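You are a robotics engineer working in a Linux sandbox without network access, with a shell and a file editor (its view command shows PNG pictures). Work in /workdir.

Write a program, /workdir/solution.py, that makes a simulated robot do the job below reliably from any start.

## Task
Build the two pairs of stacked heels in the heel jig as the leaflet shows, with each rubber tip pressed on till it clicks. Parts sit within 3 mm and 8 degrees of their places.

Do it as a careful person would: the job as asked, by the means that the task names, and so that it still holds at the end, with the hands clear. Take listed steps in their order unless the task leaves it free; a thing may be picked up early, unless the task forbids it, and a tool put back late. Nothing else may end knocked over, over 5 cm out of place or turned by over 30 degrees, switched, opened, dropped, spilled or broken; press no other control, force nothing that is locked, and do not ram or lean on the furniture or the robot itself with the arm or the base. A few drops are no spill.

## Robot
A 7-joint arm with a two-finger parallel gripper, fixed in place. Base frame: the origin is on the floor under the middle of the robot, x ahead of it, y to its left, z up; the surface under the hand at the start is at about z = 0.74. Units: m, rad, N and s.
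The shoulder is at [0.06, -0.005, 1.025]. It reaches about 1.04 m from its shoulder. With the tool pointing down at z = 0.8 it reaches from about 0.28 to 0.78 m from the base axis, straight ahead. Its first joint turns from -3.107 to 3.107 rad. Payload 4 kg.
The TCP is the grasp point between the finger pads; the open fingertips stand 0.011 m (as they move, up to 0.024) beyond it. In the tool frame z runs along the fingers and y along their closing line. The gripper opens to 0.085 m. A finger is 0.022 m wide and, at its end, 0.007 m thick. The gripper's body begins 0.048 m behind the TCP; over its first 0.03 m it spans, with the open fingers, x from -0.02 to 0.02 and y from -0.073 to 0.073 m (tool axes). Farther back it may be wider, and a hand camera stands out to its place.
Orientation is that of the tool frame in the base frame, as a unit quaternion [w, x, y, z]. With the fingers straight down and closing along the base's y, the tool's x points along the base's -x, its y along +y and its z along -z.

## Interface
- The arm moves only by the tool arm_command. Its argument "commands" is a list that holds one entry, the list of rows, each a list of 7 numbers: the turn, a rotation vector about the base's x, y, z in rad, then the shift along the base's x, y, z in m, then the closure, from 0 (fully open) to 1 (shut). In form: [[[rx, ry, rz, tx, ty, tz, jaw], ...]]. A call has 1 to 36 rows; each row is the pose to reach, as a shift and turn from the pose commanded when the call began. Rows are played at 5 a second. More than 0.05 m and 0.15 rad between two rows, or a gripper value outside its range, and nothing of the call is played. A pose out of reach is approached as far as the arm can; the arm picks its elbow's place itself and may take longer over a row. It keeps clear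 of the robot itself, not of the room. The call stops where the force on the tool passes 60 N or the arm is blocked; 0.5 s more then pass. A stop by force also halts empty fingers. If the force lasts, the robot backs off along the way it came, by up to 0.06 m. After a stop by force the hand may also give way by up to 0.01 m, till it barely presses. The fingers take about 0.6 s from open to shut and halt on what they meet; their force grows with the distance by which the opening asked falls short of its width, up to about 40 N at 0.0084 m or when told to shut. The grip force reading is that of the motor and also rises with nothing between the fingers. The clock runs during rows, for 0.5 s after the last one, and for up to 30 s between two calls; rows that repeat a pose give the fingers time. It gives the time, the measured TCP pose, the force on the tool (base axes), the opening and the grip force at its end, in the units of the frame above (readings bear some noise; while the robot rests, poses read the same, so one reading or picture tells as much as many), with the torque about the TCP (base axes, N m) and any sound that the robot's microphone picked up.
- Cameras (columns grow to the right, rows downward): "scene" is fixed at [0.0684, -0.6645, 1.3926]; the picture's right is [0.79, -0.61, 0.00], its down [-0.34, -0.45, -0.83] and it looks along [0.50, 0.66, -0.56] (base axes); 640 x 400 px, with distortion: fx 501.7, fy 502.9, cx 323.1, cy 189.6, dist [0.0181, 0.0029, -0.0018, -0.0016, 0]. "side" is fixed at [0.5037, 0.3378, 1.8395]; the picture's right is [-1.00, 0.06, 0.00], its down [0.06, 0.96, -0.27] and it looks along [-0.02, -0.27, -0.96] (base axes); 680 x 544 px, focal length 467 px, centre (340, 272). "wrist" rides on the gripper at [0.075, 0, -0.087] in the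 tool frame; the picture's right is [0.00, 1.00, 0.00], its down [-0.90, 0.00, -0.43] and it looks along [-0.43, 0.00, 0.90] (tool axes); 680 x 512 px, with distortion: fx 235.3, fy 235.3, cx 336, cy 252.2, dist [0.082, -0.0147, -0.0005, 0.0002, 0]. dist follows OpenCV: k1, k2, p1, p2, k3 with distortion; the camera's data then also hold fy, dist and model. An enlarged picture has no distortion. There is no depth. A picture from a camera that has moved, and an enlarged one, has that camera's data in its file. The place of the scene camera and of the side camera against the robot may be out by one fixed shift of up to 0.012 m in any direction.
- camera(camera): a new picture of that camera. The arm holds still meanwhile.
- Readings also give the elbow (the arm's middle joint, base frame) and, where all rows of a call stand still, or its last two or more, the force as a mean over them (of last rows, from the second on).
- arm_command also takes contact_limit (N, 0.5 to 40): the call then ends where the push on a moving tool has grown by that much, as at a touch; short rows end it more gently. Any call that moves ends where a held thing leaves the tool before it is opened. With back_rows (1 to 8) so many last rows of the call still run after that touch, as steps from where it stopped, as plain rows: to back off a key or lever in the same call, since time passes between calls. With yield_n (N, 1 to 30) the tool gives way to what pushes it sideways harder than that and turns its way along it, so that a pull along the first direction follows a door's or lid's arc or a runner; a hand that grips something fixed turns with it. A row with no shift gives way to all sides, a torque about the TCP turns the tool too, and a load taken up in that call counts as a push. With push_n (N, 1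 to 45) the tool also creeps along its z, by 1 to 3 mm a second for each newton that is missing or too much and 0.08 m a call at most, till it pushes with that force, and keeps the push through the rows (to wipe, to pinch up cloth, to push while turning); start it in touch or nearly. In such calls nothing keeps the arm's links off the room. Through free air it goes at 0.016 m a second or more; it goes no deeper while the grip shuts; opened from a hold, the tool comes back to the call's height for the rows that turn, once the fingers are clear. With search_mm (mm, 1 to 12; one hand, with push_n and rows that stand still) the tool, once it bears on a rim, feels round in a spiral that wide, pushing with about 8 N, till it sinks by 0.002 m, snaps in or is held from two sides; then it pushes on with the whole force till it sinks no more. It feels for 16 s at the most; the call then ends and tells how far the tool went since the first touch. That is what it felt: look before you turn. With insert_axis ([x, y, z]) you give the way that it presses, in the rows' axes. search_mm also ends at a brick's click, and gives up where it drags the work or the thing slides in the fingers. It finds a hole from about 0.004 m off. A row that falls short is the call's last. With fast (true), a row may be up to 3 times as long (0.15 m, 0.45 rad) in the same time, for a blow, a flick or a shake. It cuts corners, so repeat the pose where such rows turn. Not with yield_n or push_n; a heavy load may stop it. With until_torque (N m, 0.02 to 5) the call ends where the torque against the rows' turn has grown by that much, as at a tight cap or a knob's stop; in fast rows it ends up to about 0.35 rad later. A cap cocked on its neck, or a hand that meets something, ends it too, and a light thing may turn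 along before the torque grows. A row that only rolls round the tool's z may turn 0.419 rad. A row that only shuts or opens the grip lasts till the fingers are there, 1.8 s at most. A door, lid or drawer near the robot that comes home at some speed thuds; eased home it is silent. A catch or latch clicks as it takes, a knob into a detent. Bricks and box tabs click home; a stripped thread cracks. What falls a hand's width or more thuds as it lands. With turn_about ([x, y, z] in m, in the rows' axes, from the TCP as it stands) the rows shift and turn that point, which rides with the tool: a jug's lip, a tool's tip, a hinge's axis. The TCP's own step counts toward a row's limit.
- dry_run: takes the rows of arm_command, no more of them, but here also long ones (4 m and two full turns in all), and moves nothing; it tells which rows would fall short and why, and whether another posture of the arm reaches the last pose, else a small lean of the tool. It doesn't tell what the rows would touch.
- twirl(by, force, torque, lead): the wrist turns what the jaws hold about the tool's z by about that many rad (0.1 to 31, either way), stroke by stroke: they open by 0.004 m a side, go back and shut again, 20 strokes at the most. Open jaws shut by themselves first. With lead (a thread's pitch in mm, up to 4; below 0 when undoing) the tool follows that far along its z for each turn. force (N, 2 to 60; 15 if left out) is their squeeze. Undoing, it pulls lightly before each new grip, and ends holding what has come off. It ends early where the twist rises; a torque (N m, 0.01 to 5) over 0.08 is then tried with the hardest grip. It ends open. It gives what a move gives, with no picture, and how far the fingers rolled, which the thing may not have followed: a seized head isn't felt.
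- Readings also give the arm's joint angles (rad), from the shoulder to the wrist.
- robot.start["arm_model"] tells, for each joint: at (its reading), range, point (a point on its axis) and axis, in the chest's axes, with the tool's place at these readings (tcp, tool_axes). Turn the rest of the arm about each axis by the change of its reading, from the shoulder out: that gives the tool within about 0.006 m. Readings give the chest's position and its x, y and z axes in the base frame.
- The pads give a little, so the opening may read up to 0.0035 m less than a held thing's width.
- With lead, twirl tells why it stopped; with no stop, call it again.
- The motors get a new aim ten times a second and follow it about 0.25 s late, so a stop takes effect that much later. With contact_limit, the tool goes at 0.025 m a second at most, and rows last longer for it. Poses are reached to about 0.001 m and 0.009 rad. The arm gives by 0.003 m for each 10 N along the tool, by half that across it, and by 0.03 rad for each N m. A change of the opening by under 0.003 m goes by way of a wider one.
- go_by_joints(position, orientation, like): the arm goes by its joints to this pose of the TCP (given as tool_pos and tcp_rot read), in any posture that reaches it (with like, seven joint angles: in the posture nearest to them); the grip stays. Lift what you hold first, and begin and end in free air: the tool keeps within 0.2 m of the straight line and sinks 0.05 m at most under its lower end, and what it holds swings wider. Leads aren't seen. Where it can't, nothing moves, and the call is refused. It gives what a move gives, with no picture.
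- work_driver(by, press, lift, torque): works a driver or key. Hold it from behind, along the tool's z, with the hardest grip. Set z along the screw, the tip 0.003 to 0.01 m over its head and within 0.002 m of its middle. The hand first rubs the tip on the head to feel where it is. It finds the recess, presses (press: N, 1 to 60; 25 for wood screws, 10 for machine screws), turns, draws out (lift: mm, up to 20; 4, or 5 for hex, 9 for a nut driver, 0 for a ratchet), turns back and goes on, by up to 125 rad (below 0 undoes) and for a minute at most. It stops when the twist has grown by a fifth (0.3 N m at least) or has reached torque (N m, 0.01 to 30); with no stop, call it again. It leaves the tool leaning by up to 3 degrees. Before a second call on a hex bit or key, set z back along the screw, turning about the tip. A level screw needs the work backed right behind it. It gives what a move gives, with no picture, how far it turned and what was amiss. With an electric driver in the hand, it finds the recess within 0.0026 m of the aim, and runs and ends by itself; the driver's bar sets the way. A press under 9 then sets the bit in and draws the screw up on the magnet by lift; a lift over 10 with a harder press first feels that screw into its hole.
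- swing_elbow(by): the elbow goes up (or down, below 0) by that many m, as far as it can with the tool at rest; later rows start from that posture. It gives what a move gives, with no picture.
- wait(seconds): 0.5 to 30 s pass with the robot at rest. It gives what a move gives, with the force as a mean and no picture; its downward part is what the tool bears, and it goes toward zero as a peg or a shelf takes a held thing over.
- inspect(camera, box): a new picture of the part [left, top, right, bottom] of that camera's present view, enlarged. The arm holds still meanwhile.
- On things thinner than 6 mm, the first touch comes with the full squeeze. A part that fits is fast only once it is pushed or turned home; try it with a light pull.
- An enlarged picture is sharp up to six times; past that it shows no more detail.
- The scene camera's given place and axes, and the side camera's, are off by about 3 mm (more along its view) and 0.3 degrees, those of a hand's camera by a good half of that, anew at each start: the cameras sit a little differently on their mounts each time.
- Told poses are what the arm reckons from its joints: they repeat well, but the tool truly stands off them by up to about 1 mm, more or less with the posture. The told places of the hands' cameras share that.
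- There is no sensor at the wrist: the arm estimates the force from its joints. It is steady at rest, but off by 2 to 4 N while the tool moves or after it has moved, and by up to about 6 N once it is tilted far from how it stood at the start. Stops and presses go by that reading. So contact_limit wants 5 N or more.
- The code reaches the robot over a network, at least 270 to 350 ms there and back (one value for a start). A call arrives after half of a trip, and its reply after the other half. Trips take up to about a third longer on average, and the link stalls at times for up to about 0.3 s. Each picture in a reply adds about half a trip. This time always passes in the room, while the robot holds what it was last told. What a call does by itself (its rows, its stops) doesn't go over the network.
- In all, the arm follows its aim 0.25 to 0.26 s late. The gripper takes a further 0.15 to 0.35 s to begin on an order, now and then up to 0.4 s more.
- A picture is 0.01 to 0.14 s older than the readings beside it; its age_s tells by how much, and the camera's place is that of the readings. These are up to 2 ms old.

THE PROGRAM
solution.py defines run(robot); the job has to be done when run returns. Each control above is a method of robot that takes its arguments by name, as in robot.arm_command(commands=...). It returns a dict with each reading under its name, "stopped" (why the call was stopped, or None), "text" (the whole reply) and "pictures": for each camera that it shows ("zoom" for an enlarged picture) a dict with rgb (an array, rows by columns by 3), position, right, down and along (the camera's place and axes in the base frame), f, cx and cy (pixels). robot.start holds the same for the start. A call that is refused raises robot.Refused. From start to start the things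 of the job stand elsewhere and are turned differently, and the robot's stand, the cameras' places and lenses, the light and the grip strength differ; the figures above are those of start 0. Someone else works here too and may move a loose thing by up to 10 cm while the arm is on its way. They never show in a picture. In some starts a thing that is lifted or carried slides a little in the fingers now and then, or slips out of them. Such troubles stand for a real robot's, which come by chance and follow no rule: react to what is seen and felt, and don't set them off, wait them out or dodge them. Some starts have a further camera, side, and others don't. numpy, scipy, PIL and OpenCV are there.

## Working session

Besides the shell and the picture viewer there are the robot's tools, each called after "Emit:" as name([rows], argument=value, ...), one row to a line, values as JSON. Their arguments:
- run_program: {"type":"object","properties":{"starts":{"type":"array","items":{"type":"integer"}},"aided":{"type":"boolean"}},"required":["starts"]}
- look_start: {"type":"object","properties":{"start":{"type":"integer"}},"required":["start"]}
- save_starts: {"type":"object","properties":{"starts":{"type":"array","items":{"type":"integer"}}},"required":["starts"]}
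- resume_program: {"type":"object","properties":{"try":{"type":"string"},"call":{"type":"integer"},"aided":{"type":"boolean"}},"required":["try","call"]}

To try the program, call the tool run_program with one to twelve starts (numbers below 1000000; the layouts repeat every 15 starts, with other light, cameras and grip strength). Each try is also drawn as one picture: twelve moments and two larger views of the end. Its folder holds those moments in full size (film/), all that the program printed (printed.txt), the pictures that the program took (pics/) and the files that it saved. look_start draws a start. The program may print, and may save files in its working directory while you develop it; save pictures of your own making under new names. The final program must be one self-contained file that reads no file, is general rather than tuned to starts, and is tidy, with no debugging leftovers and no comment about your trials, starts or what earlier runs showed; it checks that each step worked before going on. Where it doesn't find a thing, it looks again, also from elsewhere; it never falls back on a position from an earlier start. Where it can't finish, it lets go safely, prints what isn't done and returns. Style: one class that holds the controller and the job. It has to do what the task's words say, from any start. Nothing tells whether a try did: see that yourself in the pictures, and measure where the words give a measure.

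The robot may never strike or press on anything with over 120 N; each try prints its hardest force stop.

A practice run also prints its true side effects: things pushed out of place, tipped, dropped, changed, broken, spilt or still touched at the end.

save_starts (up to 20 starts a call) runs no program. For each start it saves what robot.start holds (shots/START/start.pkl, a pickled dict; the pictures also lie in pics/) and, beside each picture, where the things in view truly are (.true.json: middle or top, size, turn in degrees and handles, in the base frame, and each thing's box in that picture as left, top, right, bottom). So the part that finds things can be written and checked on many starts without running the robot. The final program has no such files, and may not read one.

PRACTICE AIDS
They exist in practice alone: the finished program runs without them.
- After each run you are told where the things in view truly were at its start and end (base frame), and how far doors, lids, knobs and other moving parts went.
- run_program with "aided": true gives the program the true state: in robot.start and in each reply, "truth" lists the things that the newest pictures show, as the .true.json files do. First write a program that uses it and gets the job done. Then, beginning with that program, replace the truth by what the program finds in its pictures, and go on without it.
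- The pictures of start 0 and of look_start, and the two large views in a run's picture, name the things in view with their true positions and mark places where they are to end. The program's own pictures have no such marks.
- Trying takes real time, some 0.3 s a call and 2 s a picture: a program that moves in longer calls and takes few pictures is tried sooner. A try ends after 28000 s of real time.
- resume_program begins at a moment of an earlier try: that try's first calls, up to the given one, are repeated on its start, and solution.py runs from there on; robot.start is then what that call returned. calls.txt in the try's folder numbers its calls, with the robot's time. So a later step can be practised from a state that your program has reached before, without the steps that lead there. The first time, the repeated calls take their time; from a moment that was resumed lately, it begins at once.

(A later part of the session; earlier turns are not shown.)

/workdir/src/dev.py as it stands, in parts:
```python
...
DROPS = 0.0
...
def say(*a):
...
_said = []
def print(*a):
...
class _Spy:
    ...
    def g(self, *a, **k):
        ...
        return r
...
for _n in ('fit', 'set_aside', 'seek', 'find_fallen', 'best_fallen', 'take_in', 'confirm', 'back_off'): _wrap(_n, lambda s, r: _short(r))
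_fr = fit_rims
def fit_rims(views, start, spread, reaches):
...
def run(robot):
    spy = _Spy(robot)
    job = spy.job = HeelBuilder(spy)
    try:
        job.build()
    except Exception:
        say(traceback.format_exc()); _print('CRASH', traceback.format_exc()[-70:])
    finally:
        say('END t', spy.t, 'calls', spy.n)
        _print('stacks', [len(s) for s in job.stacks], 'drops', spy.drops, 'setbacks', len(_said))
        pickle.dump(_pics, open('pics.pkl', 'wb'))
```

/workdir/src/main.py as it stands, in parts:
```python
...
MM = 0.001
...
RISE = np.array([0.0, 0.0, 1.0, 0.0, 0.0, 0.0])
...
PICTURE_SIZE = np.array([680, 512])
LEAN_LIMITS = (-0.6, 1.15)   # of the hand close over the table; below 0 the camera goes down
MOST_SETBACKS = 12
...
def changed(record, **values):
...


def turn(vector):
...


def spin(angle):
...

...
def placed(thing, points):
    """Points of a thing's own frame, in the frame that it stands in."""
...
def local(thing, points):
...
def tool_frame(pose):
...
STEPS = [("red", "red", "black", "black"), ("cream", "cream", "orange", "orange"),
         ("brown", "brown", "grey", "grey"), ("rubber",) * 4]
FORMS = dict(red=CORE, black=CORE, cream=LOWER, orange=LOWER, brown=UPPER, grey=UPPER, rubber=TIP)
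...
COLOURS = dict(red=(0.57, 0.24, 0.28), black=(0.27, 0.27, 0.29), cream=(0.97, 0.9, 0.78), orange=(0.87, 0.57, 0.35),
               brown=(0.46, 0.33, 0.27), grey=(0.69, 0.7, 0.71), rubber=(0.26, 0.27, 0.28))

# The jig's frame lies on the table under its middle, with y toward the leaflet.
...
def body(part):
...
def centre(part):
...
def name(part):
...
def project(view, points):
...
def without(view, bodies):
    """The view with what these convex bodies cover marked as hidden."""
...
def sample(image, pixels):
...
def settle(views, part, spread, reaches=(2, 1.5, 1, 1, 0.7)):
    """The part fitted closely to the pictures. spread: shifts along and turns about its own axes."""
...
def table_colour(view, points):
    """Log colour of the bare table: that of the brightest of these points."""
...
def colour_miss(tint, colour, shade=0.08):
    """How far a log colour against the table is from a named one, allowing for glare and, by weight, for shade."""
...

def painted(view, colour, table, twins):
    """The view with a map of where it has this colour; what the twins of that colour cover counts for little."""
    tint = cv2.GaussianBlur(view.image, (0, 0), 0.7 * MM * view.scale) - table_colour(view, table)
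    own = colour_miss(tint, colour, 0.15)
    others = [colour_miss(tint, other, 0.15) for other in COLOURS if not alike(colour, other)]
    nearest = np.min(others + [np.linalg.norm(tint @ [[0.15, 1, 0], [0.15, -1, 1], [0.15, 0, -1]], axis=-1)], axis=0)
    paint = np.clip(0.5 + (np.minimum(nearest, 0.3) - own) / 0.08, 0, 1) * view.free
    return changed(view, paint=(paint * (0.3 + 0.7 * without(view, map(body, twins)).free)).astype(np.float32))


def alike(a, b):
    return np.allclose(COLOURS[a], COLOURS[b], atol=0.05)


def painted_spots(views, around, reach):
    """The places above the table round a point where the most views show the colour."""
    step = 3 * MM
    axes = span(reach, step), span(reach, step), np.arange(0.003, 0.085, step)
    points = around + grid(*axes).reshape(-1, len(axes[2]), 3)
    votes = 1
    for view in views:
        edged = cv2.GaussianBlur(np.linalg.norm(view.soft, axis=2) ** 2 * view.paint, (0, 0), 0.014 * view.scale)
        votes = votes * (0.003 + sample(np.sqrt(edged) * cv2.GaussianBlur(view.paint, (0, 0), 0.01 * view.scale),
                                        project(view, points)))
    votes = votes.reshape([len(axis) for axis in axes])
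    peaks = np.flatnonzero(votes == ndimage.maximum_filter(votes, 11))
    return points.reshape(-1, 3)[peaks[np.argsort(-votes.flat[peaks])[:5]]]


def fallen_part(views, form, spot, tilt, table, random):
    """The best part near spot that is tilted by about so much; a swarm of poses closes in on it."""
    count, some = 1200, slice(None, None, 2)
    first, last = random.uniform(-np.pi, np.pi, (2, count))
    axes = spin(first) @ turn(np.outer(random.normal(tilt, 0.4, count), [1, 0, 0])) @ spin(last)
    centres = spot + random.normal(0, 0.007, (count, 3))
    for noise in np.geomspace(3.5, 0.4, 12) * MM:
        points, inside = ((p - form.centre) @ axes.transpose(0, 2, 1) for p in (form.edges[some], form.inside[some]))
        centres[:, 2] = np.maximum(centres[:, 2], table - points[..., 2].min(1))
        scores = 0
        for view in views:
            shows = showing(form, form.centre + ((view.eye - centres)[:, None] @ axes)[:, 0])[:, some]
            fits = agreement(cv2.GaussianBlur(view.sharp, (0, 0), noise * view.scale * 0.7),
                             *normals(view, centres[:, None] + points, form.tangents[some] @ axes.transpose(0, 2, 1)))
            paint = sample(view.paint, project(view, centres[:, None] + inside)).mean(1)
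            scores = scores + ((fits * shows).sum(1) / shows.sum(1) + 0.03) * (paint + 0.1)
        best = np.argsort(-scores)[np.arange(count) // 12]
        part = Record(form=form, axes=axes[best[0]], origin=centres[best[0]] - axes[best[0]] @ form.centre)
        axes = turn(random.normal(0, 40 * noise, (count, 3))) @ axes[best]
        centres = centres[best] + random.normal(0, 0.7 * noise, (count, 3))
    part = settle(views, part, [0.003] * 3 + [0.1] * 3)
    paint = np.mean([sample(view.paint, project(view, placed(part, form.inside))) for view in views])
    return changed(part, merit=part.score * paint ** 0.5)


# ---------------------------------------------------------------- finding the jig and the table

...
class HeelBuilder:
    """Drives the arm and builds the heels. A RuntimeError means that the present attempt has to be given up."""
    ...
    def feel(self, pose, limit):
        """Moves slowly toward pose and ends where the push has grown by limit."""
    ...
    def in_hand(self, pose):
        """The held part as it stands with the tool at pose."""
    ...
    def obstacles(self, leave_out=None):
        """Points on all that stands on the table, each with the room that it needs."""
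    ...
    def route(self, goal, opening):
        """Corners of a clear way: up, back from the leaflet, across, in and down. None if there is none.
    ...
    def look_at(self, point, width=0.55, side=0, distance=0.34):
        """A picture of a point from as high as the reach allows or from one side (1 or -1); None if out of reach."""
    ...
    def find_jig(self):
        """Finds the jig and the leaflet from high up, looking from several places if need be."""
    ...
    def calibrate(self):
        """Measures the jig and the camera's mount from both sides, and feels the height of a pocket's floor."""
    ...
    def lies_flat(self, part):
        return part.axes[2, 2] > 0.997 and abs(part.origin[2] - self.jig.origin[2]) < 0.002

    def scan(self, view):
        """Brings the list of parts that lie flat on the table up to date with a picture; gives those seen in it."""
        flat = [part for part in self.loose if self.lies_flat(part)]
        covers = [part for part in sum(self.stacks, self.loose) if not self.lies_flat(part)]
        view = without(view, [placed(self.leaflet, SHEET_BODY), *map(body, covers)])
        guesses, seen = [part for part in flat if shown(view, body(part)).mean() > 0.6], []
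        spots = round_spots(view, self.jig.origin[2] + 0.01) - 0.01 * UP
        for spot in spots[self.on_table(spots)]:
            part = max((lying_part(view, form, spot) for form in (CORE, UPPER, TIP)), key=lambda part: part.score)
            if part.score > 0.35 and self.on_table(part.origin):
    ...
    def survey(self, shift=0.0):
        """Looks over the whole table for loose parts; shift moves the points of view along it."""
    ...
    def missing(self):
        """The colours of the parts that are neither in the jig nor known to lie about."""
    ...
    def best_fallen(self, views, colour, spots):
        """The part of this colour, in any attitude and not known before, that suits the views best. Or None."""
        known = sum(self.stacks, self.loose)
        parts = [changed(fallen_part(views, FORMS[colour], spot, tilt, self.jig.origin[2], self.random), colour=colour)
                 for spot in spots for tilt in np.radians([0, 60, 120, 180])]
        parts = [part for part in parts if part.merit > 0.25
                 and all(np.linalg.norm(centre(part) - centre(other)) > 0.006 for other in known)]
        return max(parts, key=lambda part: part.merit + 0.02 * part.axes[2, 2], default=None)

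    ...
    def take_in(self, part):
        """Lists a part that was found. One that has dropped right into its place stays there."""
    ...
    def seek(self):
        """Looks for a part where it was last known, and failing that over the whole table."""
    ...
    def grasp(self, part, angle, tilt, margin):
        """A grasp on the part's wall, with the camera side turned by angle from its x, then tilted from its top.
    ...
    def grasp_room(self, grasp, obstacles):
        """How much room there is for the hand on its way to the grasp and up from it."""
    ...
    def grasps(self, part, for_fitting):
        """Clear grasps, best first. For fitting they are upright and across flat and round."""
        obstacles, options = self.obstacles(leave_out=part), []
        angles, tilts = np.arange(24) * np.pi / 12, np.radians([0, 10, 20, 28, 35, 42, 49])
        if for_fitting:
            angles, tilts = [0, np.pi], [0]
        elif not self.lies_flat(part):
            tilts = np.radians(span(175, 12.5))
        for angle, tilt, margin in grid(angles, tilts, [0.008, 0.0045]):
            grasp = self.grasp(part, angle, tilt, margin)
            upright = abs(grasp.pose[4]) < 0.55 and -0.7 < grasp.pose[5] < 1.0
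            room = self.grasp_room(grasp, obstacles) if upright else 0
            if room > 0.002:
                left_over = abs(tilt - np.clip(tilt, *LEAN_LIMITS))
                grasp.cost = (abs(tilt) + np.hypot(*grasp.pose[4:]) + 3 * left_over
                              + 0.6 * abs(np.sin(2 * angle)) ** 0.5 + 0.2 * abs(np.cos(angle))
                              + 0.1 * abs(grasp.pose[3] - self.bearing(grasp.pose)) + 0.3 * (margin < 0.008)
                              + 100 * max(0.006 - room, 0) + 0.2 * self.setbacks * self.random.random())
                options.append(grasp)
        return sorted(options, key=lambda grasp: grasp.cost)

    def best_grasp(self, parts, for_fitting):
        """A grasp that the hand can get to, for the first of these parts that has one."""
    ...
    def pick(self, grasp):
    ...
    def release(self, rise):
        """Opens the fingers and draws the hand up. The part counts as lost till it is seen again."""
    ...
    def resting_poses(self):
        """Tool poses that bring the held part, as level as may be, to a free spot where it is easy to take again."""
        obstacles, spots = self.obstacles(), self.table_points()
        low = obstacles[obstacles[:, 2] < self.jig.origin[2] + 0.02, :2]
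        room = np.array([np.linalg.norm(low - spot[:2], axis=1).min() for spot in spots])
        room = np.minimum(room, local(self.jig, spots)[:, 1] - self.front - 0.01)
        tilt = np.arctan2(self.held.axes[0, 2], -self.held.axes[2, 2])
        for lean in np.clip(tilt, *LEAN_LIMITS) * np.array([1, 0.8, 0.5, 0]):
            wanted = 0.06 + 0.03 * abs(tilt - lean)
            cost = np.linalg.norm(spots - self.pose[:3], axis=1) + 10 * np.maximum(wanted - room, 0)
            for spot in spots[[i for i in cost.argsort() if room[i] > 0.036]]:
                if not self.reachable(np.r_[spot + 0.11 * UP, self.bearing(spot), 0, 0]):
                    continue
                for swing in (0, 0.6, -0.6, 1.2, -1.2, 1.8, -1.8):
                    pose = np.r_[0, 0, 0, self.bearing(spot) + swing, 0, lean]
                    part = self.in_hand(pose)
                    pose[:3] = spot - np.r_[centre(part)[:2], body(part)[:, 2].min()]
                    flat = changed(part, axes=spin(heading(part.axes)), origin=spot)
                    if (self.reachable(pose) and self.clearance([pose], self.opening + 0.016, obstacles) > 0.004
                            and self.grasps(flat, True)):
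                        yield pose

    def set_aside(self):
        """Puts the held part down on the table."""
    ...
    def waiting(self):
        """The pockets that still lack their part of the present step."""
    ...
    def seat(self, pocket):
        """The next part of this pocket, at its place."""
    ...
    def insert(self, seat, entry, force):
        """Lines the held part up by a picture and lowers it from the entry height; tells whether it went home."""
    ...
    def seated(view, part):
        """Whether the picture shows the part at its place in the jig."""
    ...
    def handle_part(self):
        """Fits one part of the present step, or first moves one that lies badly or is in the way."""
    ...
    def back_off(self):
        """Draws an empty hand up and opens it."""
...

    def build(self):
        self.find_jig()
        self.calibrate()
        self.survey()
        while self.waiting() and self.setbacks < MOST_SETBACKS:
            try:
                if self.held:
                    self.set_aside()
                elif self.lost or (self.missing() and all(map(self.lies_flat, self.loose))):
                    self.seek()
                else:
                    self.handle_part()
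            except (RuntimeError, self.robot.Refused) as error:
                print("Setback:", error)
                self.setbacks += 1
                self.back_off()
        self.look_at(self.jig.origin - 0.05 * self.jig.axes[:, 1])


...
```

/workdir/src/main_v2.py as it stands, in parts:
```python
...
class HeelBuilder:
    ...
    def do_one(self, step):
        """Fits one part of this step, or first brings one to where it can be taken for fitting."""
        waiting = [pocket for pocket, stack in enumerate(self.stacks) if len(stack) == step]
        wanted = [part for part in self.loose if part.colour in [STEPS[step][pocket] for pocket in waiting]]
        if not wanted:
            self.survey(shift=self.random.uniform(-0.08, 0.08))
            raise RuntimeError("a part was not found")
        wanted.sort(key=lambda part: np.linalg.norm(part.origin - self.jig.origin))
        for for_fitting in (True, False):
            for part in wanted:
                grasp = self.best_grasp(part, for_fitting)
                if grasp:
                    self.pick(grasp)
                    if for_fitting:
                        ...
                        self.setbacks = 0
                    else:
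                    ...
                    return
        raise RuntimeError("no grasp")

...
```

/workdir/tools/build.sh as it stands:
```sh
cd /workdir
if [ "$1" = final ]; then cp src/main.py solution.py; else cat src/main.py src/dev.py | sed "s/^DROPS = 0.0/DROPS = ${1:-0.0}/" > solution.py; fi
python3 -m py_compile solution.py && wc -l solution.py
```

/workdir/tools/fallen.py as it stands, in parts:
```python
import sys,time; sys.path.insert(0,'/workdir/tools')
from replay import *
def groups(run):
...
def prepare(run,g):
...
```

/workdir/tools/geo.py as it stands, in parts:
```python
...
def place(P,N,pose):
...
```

```bash
cd /workdir && python3 - <<'E'
s=open('src/main.py').read()
s=s.replace('''               brown=(0.46, 0.33, 0.27), grey=(0.69, 0.7, 0.71), rubber=(0.26, 0.27, 0.28))
''','''               brown=(0.46, 0.33, 0.27), grey=(0.69, 0.7, 0.71), rubber=(0.26, 0.27, 0.28),
               table=(0.92, 0.92, 0.92), jig=(0.33, 0.42, 0.4))
''')
old=s[s.index('def painted(view'):s.index('def painted_spots')]
s=s.replace(old,'''def alike(a, b):
    return np.allclose(COLOURS[a], COLOURS[b], atol=0.05)


def painted(view, colour, table, twins):
    """The view with a map of where it has this colour; what known twins of that colour cover counts for little."""
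    tint = cv2.GaussianBlur(view.image, (0, 0), 0.7 * MM * view.scale) - table_colour(view, table)
    others = np.min([colour_miss(tint, other, 0.15) for other in COLOURS if not alike(colour, other)], axis=0)
    paint = np.clip(0.5 + (np.minimum(others, 0.3) - colour_miss(tint, colour, 0.15)) / 0.08, 0, 1) * view.free
    return changed(view, paint=(paint * (0.3 + 0.7 * without(view, map(body, twins)).free)).astype(np.float32))


''')
old=s[s.index('    part = settle(views, part, [0.003] * 3 + [0.1] * 3)'):s.index('# ---------------------------------------------------------------- finding the jig')]
s=s.replace(old,'''    return part


def judged(views, part):
    """The part fitted freely to painted views, with its merit by edges and colour."""
    part = settle(views, part, [0.003] * 3 + [0.1] * 3)
    paint = np.mean([sample(view.paint, project(view, placed(part, part.form.inside))) for view in views])
    return changed(part, merit=part.score * paint ** 0.5)


''')
old=s[s.index('        parts = [changed(fallen_part('):s.index('        parts = [part for part in parts if part.merit')]
s=s.replace(old,'''        guesses = [fallen_part(views, FORMS[colour], spot, tilt, self.jig.origin[2], self.random)
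                   for spot in spots for tilt in np.radians([0, 0, 60, 120, 180])]
        guesses += [self.seat(pocket) for pocket in self.waiting()]
        parts = [judged(views, changed(guess, form=FORMS[colour], colour=colour)) for guess in guesses]
''')
open('src/main.py','w').write(s)
E
export OMP_NUM_THREADS=1; python3 tools/fallen.py /tmp/m.png 010_start{14,1,3,8};  sh tools/build.sh 0.35
```

```text
010_start14 0 wide 3 11s [red [0.5833 0.0863 0.7719] yaw -94.0 z [-0.17  0.02  0.99] sc 0.88 sh 0.81 me 0.88] | true [([0.582, 0.087, 0.783], -94.0, 9)] rank [0] [np.float64(0.025)]
010_start1 0 wide 3 11s [black [0.5091 0.0182 0.7574] yaw -89.4 z [-0.    0.01  1.  ] sc 0.86 sh 0.82 me 0.86] | true [([0.51, 0.018, 0.767], -89.0, 0)] rank [0] [np.float64(0.018)]
010_start3 0 wide 3 11s [black [ 0.6291 -0.2094  0.7561] yaw -16.2 z [-0.02  0.02  1.  ] sc 0.78 sh 0.73 me 0.78] | true [([0.629, -0.209, 0.767], -16.0, 0)] rank [1] [np.float64(0.013)]
010_start8 0 wide 3 11s [black [ 0.5799 -0.215   0.768 ] yaw -90.0 z [ 0.03 -0.02  1.  ] sc 0.82 sh 0.77 me 0.82] | true [([0.58, -0.215, 0.779], -90.0, 0)] rank [0] [np.float64(0.025)]
1218 solution.py
```

```bash
cd /workdir && cat > /tmp/t10.py <<'E'
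import sys; sys.path.insert(0,'/workdir/tools')
from fallen import *
run='010_start14'
def case(label,make):
    b,views,ims,e,colour,T=prepare(run,groups(run)[0])
    p=make(b,views,colour); b.take_in(p); p=b.loose[-1]
    t=time.process_time(); g=b.best_grasp([p],False)
    if not g: print(label,'no grasp'); return
    print(label,f'{time.process_time()-t:.1f}s ang',round(np.degrees(g.angle)),'tilt',round(np.degrees(g.tilt)),'pose',g.pose,'w',round(g.width,4),'room',round(b.grasp_room(g,b.obstacles(p)),4))
    b.loose.remove(p) if False else b.loose.pop()
    b.pose=g.pose; b.tool=tool_frame(g.pose); b.opening=g.width
    b.held=changed(p,axes=b.tool.axes.T@p.axes,origin=local(b.tool,p.origin),width=g.width)
    t=time.process_time()
    pose=next((q for q in islice(b.resting_poses(),40) if b.route(q+RISE*0.02,b.opening)),None)
    print('    rest',f'{time.process_time()-t:.1f}s',pose,'part tilt',pose is not None and round(np.degrees(np.arccos(b.in_hand(pose).axes[2,2].clip(-1,1)))))
def lying(colour,axes,xy):
    def make(b,views,c):
        p=Record(form=FORMS[colour],colour=colour,axes=axes,origin=np.zeros(3))
        p.origin=np.r_[xy,b.jig.origin[2]-body(p)[:,2].min()]; return p
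    return make
case('core on rim',lambda b,v,c:b.best_fallen(v,c,[np.array([.583,.086,.772])]))
for yaw in (0,1.2,2.5):
    case('flipped lift',lying('cream',spin(yaw)@turn([0,np.pi,0]),[.42,.29]))
    case('core on side',lying('red',spin(yaw)@turn([1.63,0,0]),[.41,.29]))
    case('leaning tip',lying('rubber',spin(yaw)@turn([0.3,0.3,0]),[.42,.29]))
E
OMP_NUM_THREADS=1 python3 /tmp/t10.py
```

```text
core on rim 1.3s ang 90 tilt 0 pose [ 0.5892  0.0861  0.794  -0.0695 -0.0093  0.168 ] w 0.0505 room 0.0077
    rest 0.3s [ 0.4596  0.1587  0.7768  0.3907  0.     -0.    ] part tilt 0
flipped lift 1.0s ang 90 tilt 150 pose [ 0.42    0.2912  0.7655 -1.5708  0.     -0.5236] w 0.0465 room 0.0068
    rest 2.3s [0.5543 0.4112 0.7627 0.7017 0.     0.92  ] part tilt 97
core on side 0.6s ang 270 tilt 63 pose [ 0.41    0.2538  0.7851 -1.5708 -0.     -0.5392] w 0.0505 room 0.0267
    rest 0.5s [ 0.4166  0.2164  0.7753 -0.068   0.      1.0908] part tilt 0
leaning tip 0.9s ang 90 tilt -12 pose [0.4279 0.2923 0.7759 1.6036 0.2958 0.0883] w 0.0427 room 0.0056
    rest 0.3s [ 0.4461  0.2212  0.7656  0.532   0.     -0.2182] part tilt 0
flipped lift 1.1s ang 90 tilt 150 pose [ 0.4188  0.2905  0.7655 -0.3708  0.     -0.5236] w 0.0465 room 0.0204
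    rest 2.4s [0.5543 0.4112 0.7627 0.7017 0.     0.92  ] part tilt 97
core on side 0.6s ang 270 tilt 63 pose [ 0.4438  0.2769  0.7851 -0.3708 -0.     -0.5392] w 0.0505 room 0.021
    rest 0.7s [ 0.4166  0.2164  0.7753 -0.068   0.      1.0908] part tilt 0
leaning tip 0.7s ang 270 tilt 12 pose [ 0.4207  0.2982  0.7759 -0.338  -0.2958 -0.0883] w 0.0427 room 0.0022
    rest 0.3s [0.4257 0.2091 0.7656 0.532  0.     0.2182] part tilt 0
flipped lift 1.0s ang 90 tilt 150 pose [ 0.4193  0.289   0.7655  0.9292  0.     -0.5236] w 0.0465 room 0.0123
    rest 2.4s [0.5543 0.4112 0.7627 0.7017 0.     0.92  ] part tilt 97
core on side 0.4s ang 270 tilt 63 pose [ 0.4317  0.319   0.7851  0.9292 -0.     -0.5392] w 0.0505 room 0.0108
    rest 0.3s [0.5202 0.3467 0.7753 1.2734 0.     1.0908] part tilt 0
leaning tip 0.7s ang 270 tilt 12 pose [ 0.4123  0.2929  0.7759  0.962  -0.2958 -0.0883] w 0.0427 room 0.0258
    rest 0.2s [0.4257 0.2091 0.7656 0.532  0.     0.2182] part tilt 0
```

```bash
cd /workdir && python3 - <<'E'
s=open('src/main.py').read()
def rep(a,b):
    global s
    assert s.count(a)==1,(s.count(a),a)
    s=s.replace(a,b)
rep("LEAN_LIMITS = (-0.6, 1.15)","LEAN_LIMITS = (-0.8, 1.35)")
rep("upright = abs(grasp.pose[4]) < 0.55 and -0.7 < grasp.pose[5] < 1.0","upright = abs(grasp.pose[4]) < 0.55 and LEAN_LIMITS[0] < grasp.pose[5] < 1.0")
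rep('''                left_over = abs(tilt - np.clip(tilt, *LEAN_LIMITS))
                grasp.cost = (abs(tilt) + np.hypot(*grasp.pose[4:]) + 3 * left_over
''','''                grasp.cost = (1.5 * abs(tilt) + 0.5 * np.hypot(*grasp.pose[4:]) + 2 * max(LEAN_LIMITS[0] - tilt, 0)
''')
rep('''        """Tool poses that bring the held part, as level as may be, to a free spot where it is easy to take again."""
''','''        """Tool poses that bring the held part to a free spot where it is easy to take again.

        One that lay upside down cannot be brought level; it is let go just over the table, to tip onto its underside.
        """
''')
rep('''        for lean in np.clip(tilt, *LEAN_LIMITS) * np.array([1, 0.8, 0.5, 0]):
            wanted = 0.06 + 0.03 * abs(tilt - lean)
            cost = np.linalg.norm(spots - self.pose[:3], axis=1) + 10 * np.maximum(wanted - room, 0)
''','''        for lean in np.clip(tilt, *LEAN_LIMITS) * np.array([1, 0.85, 0.7, 0.4, 0]):
            gap = 0.02 * (abs(tilt - lean) > 0.9)
            cost = (np.linalg.norm(spots - self.pose[:3], axis=1) + 10 * np.maximum(0.06 + 2 * gap - room, 0)
                    + 0.02 * self.setbacks * self.random.random(len(spots)))
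''')
rep("body(part)[:, 2].min()]\n                    flat","body(part)[:, 2].min() - gap]\n                    flat")
old=s[s.index("    def build(self):"):]
rep(old,'''    def work(self):
        """Goes through the leaflet's steps, looking for parts and putting them right whenever something is amiss."""
        while self.waiting() and self.setbacks < MOST_SETBACKS:
            try:
                if self.held:
                    self.set_aside()
                elif self.lost or (self.missing() and all(map(self.lies_flat, self.loose))):
                    self.seek()
                else:
                    self.handle_part()
            except (RuntimeError, self.robot.Refused) as error:
                print("Setback:", error)
                self.setbacks += 1
                self.back_off()

    def let_go(self):
        """Lowers what is still held till it rests on something, and lets go of it."""
        if self.held:
            self.feel(self.pose + RISE * (self.jig.origin[2] - body(self.in_hand(self.pose))[:, 2].min()), 6)
            self.release(0.06)

    def report(self):
        """Takes a last look at the jig, from well above it, and prints what is not done."""
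        view = self.look_at(self.jig.origin, 0.42)
        for number, stack in enumerate(self.stacks, 1):
            if view and stack and not self.seated(view, stack[-1]):
                print(f"Not sure: the {name(stack[-1])} of heel {number} is no longer seen in its place.")
            lacking = [f"{step[number - 1]} {FORMS[step[number - 1]].name}" for step in STEPS[len(stack):]]
            if lacking:
                print(f"Not done: heel {number} from the left lacks its {', '.join(lacking)}.")
        if not self.waiting():
            print("All four heels are built, and each tip has clicked.")

    def build(self):
        try:
            self.find_jig()
            self.calibrate()
            self.survey()
            self.work()
            self.let_go()
            self.report()
        except (RuntimeError, self.robot.Refused) as error:
            print(f"Stopped with {sum(map(len, self.stacks))} of {len(sum(STEPS, ()))} parts fitted:", error)


def run(robot):
    HeelBuilder(robot).build()
''')
open('src/main.py','w').write(s)
d=open('src/dev.py').read()
d=d.replace("_fr = fit_rims",'''_work = HeelBuilder.work
def _mischief(j):
    rng = j.robot.rng
    for kind in ('lift', 'tip', 'core'):
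        try:
            parts = sorted([p for p in j.loose if p.form.name == kind], key=lambda p: abs(np.hypot(*p.origin[:2]) - 0.55))
            for p in parts:
                obs = j.obstacles(p)
                G = [j.grasp(p, a, np.radians(49 if kind == 'core' else -42), 0.008) for a in np.arange(4) * np.pi / 2]
                G = [g for g in G if j.grasp_room(g, obs) > 0.004 and j.route(g.hover, g.opening)]
                if G: break
            else: continue
            say('MISCHIEF', kind); j.pick(G[0])
            h = j.held; c = centre(h); a = h.axes @ turn([0, np.pi, 0]) if kind != 'core' else turn([0, np.radians(100), 0]) @ h.axes
            j.held = changed(h, axes=a, origin=c - a @ h.form.centre)
            j.set_aside(); j.lost = changed(j.lost or j.loose.pop(), fell=True); j.back_off(); j.seek()
            while not all(map(j.lies_flat, j.loose)) and j.setbacks < 6:
                j.handle_part()
                if j.lost: j.back_off(); j.seek()
            j.setbacks = 0
        except RuntimeError as e:
            print('mischief', e); j.back_off(); break
    _work(j)
if DROPS < 0: HeelBuilder.work = _mischief
_fr = fit_rims''')
d=d.replace("'setbacks', len(_said))","'said', len(_said), _said[-1][:50] if _said else '')")
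open('src/dev.py','w').write(d)
E
OMP_NUM_THREADS=1 python3 /tmp/t10.py | head -8; sh tools/build.sh 0.35
```

```text
core on rim 1.2s ang 90 tilt 0 pose [ 0.5892  0.0861  0.794  -0.0695 -0.0093  0.168 ] w 0.0505 room 0.0077
    rest 0.3s [ 0.4596  0.1587  0.7768  0.3907  0.     -0.    ] part tilt 0
flipped lift 1.0s ang 90 tilt 138 pose [ 0.42    0.2885  0.7646 -1.5708  0.     -0.7418] w 0.0465 room 0.0064
    rest 2.3s [0.5557 0.3833 0.7772 0.6663 0.     1.1475] part tilt 72
core on side 1.0s ang 90 tilt -50 pose [0.41   0.2514 0.7831 1.5708 0.     0.7573] w 0.0505 room 0.0254
    rest 0.3s [ 0.4495  0.2232  0.781   0.532   0.     -0.8   ] part tilt 4
leaning tip 0.8s ang 90 tilt -12 pose [0.4279 0.2923 0.7759 1.6036 0.2958 0.0883] w 0.0427 room 0.0056
    rest 0.3s [ 0.4461  0.2212  0.7656  0.532   0.     -0.2182] part tilt 0
1271 solution.py
```

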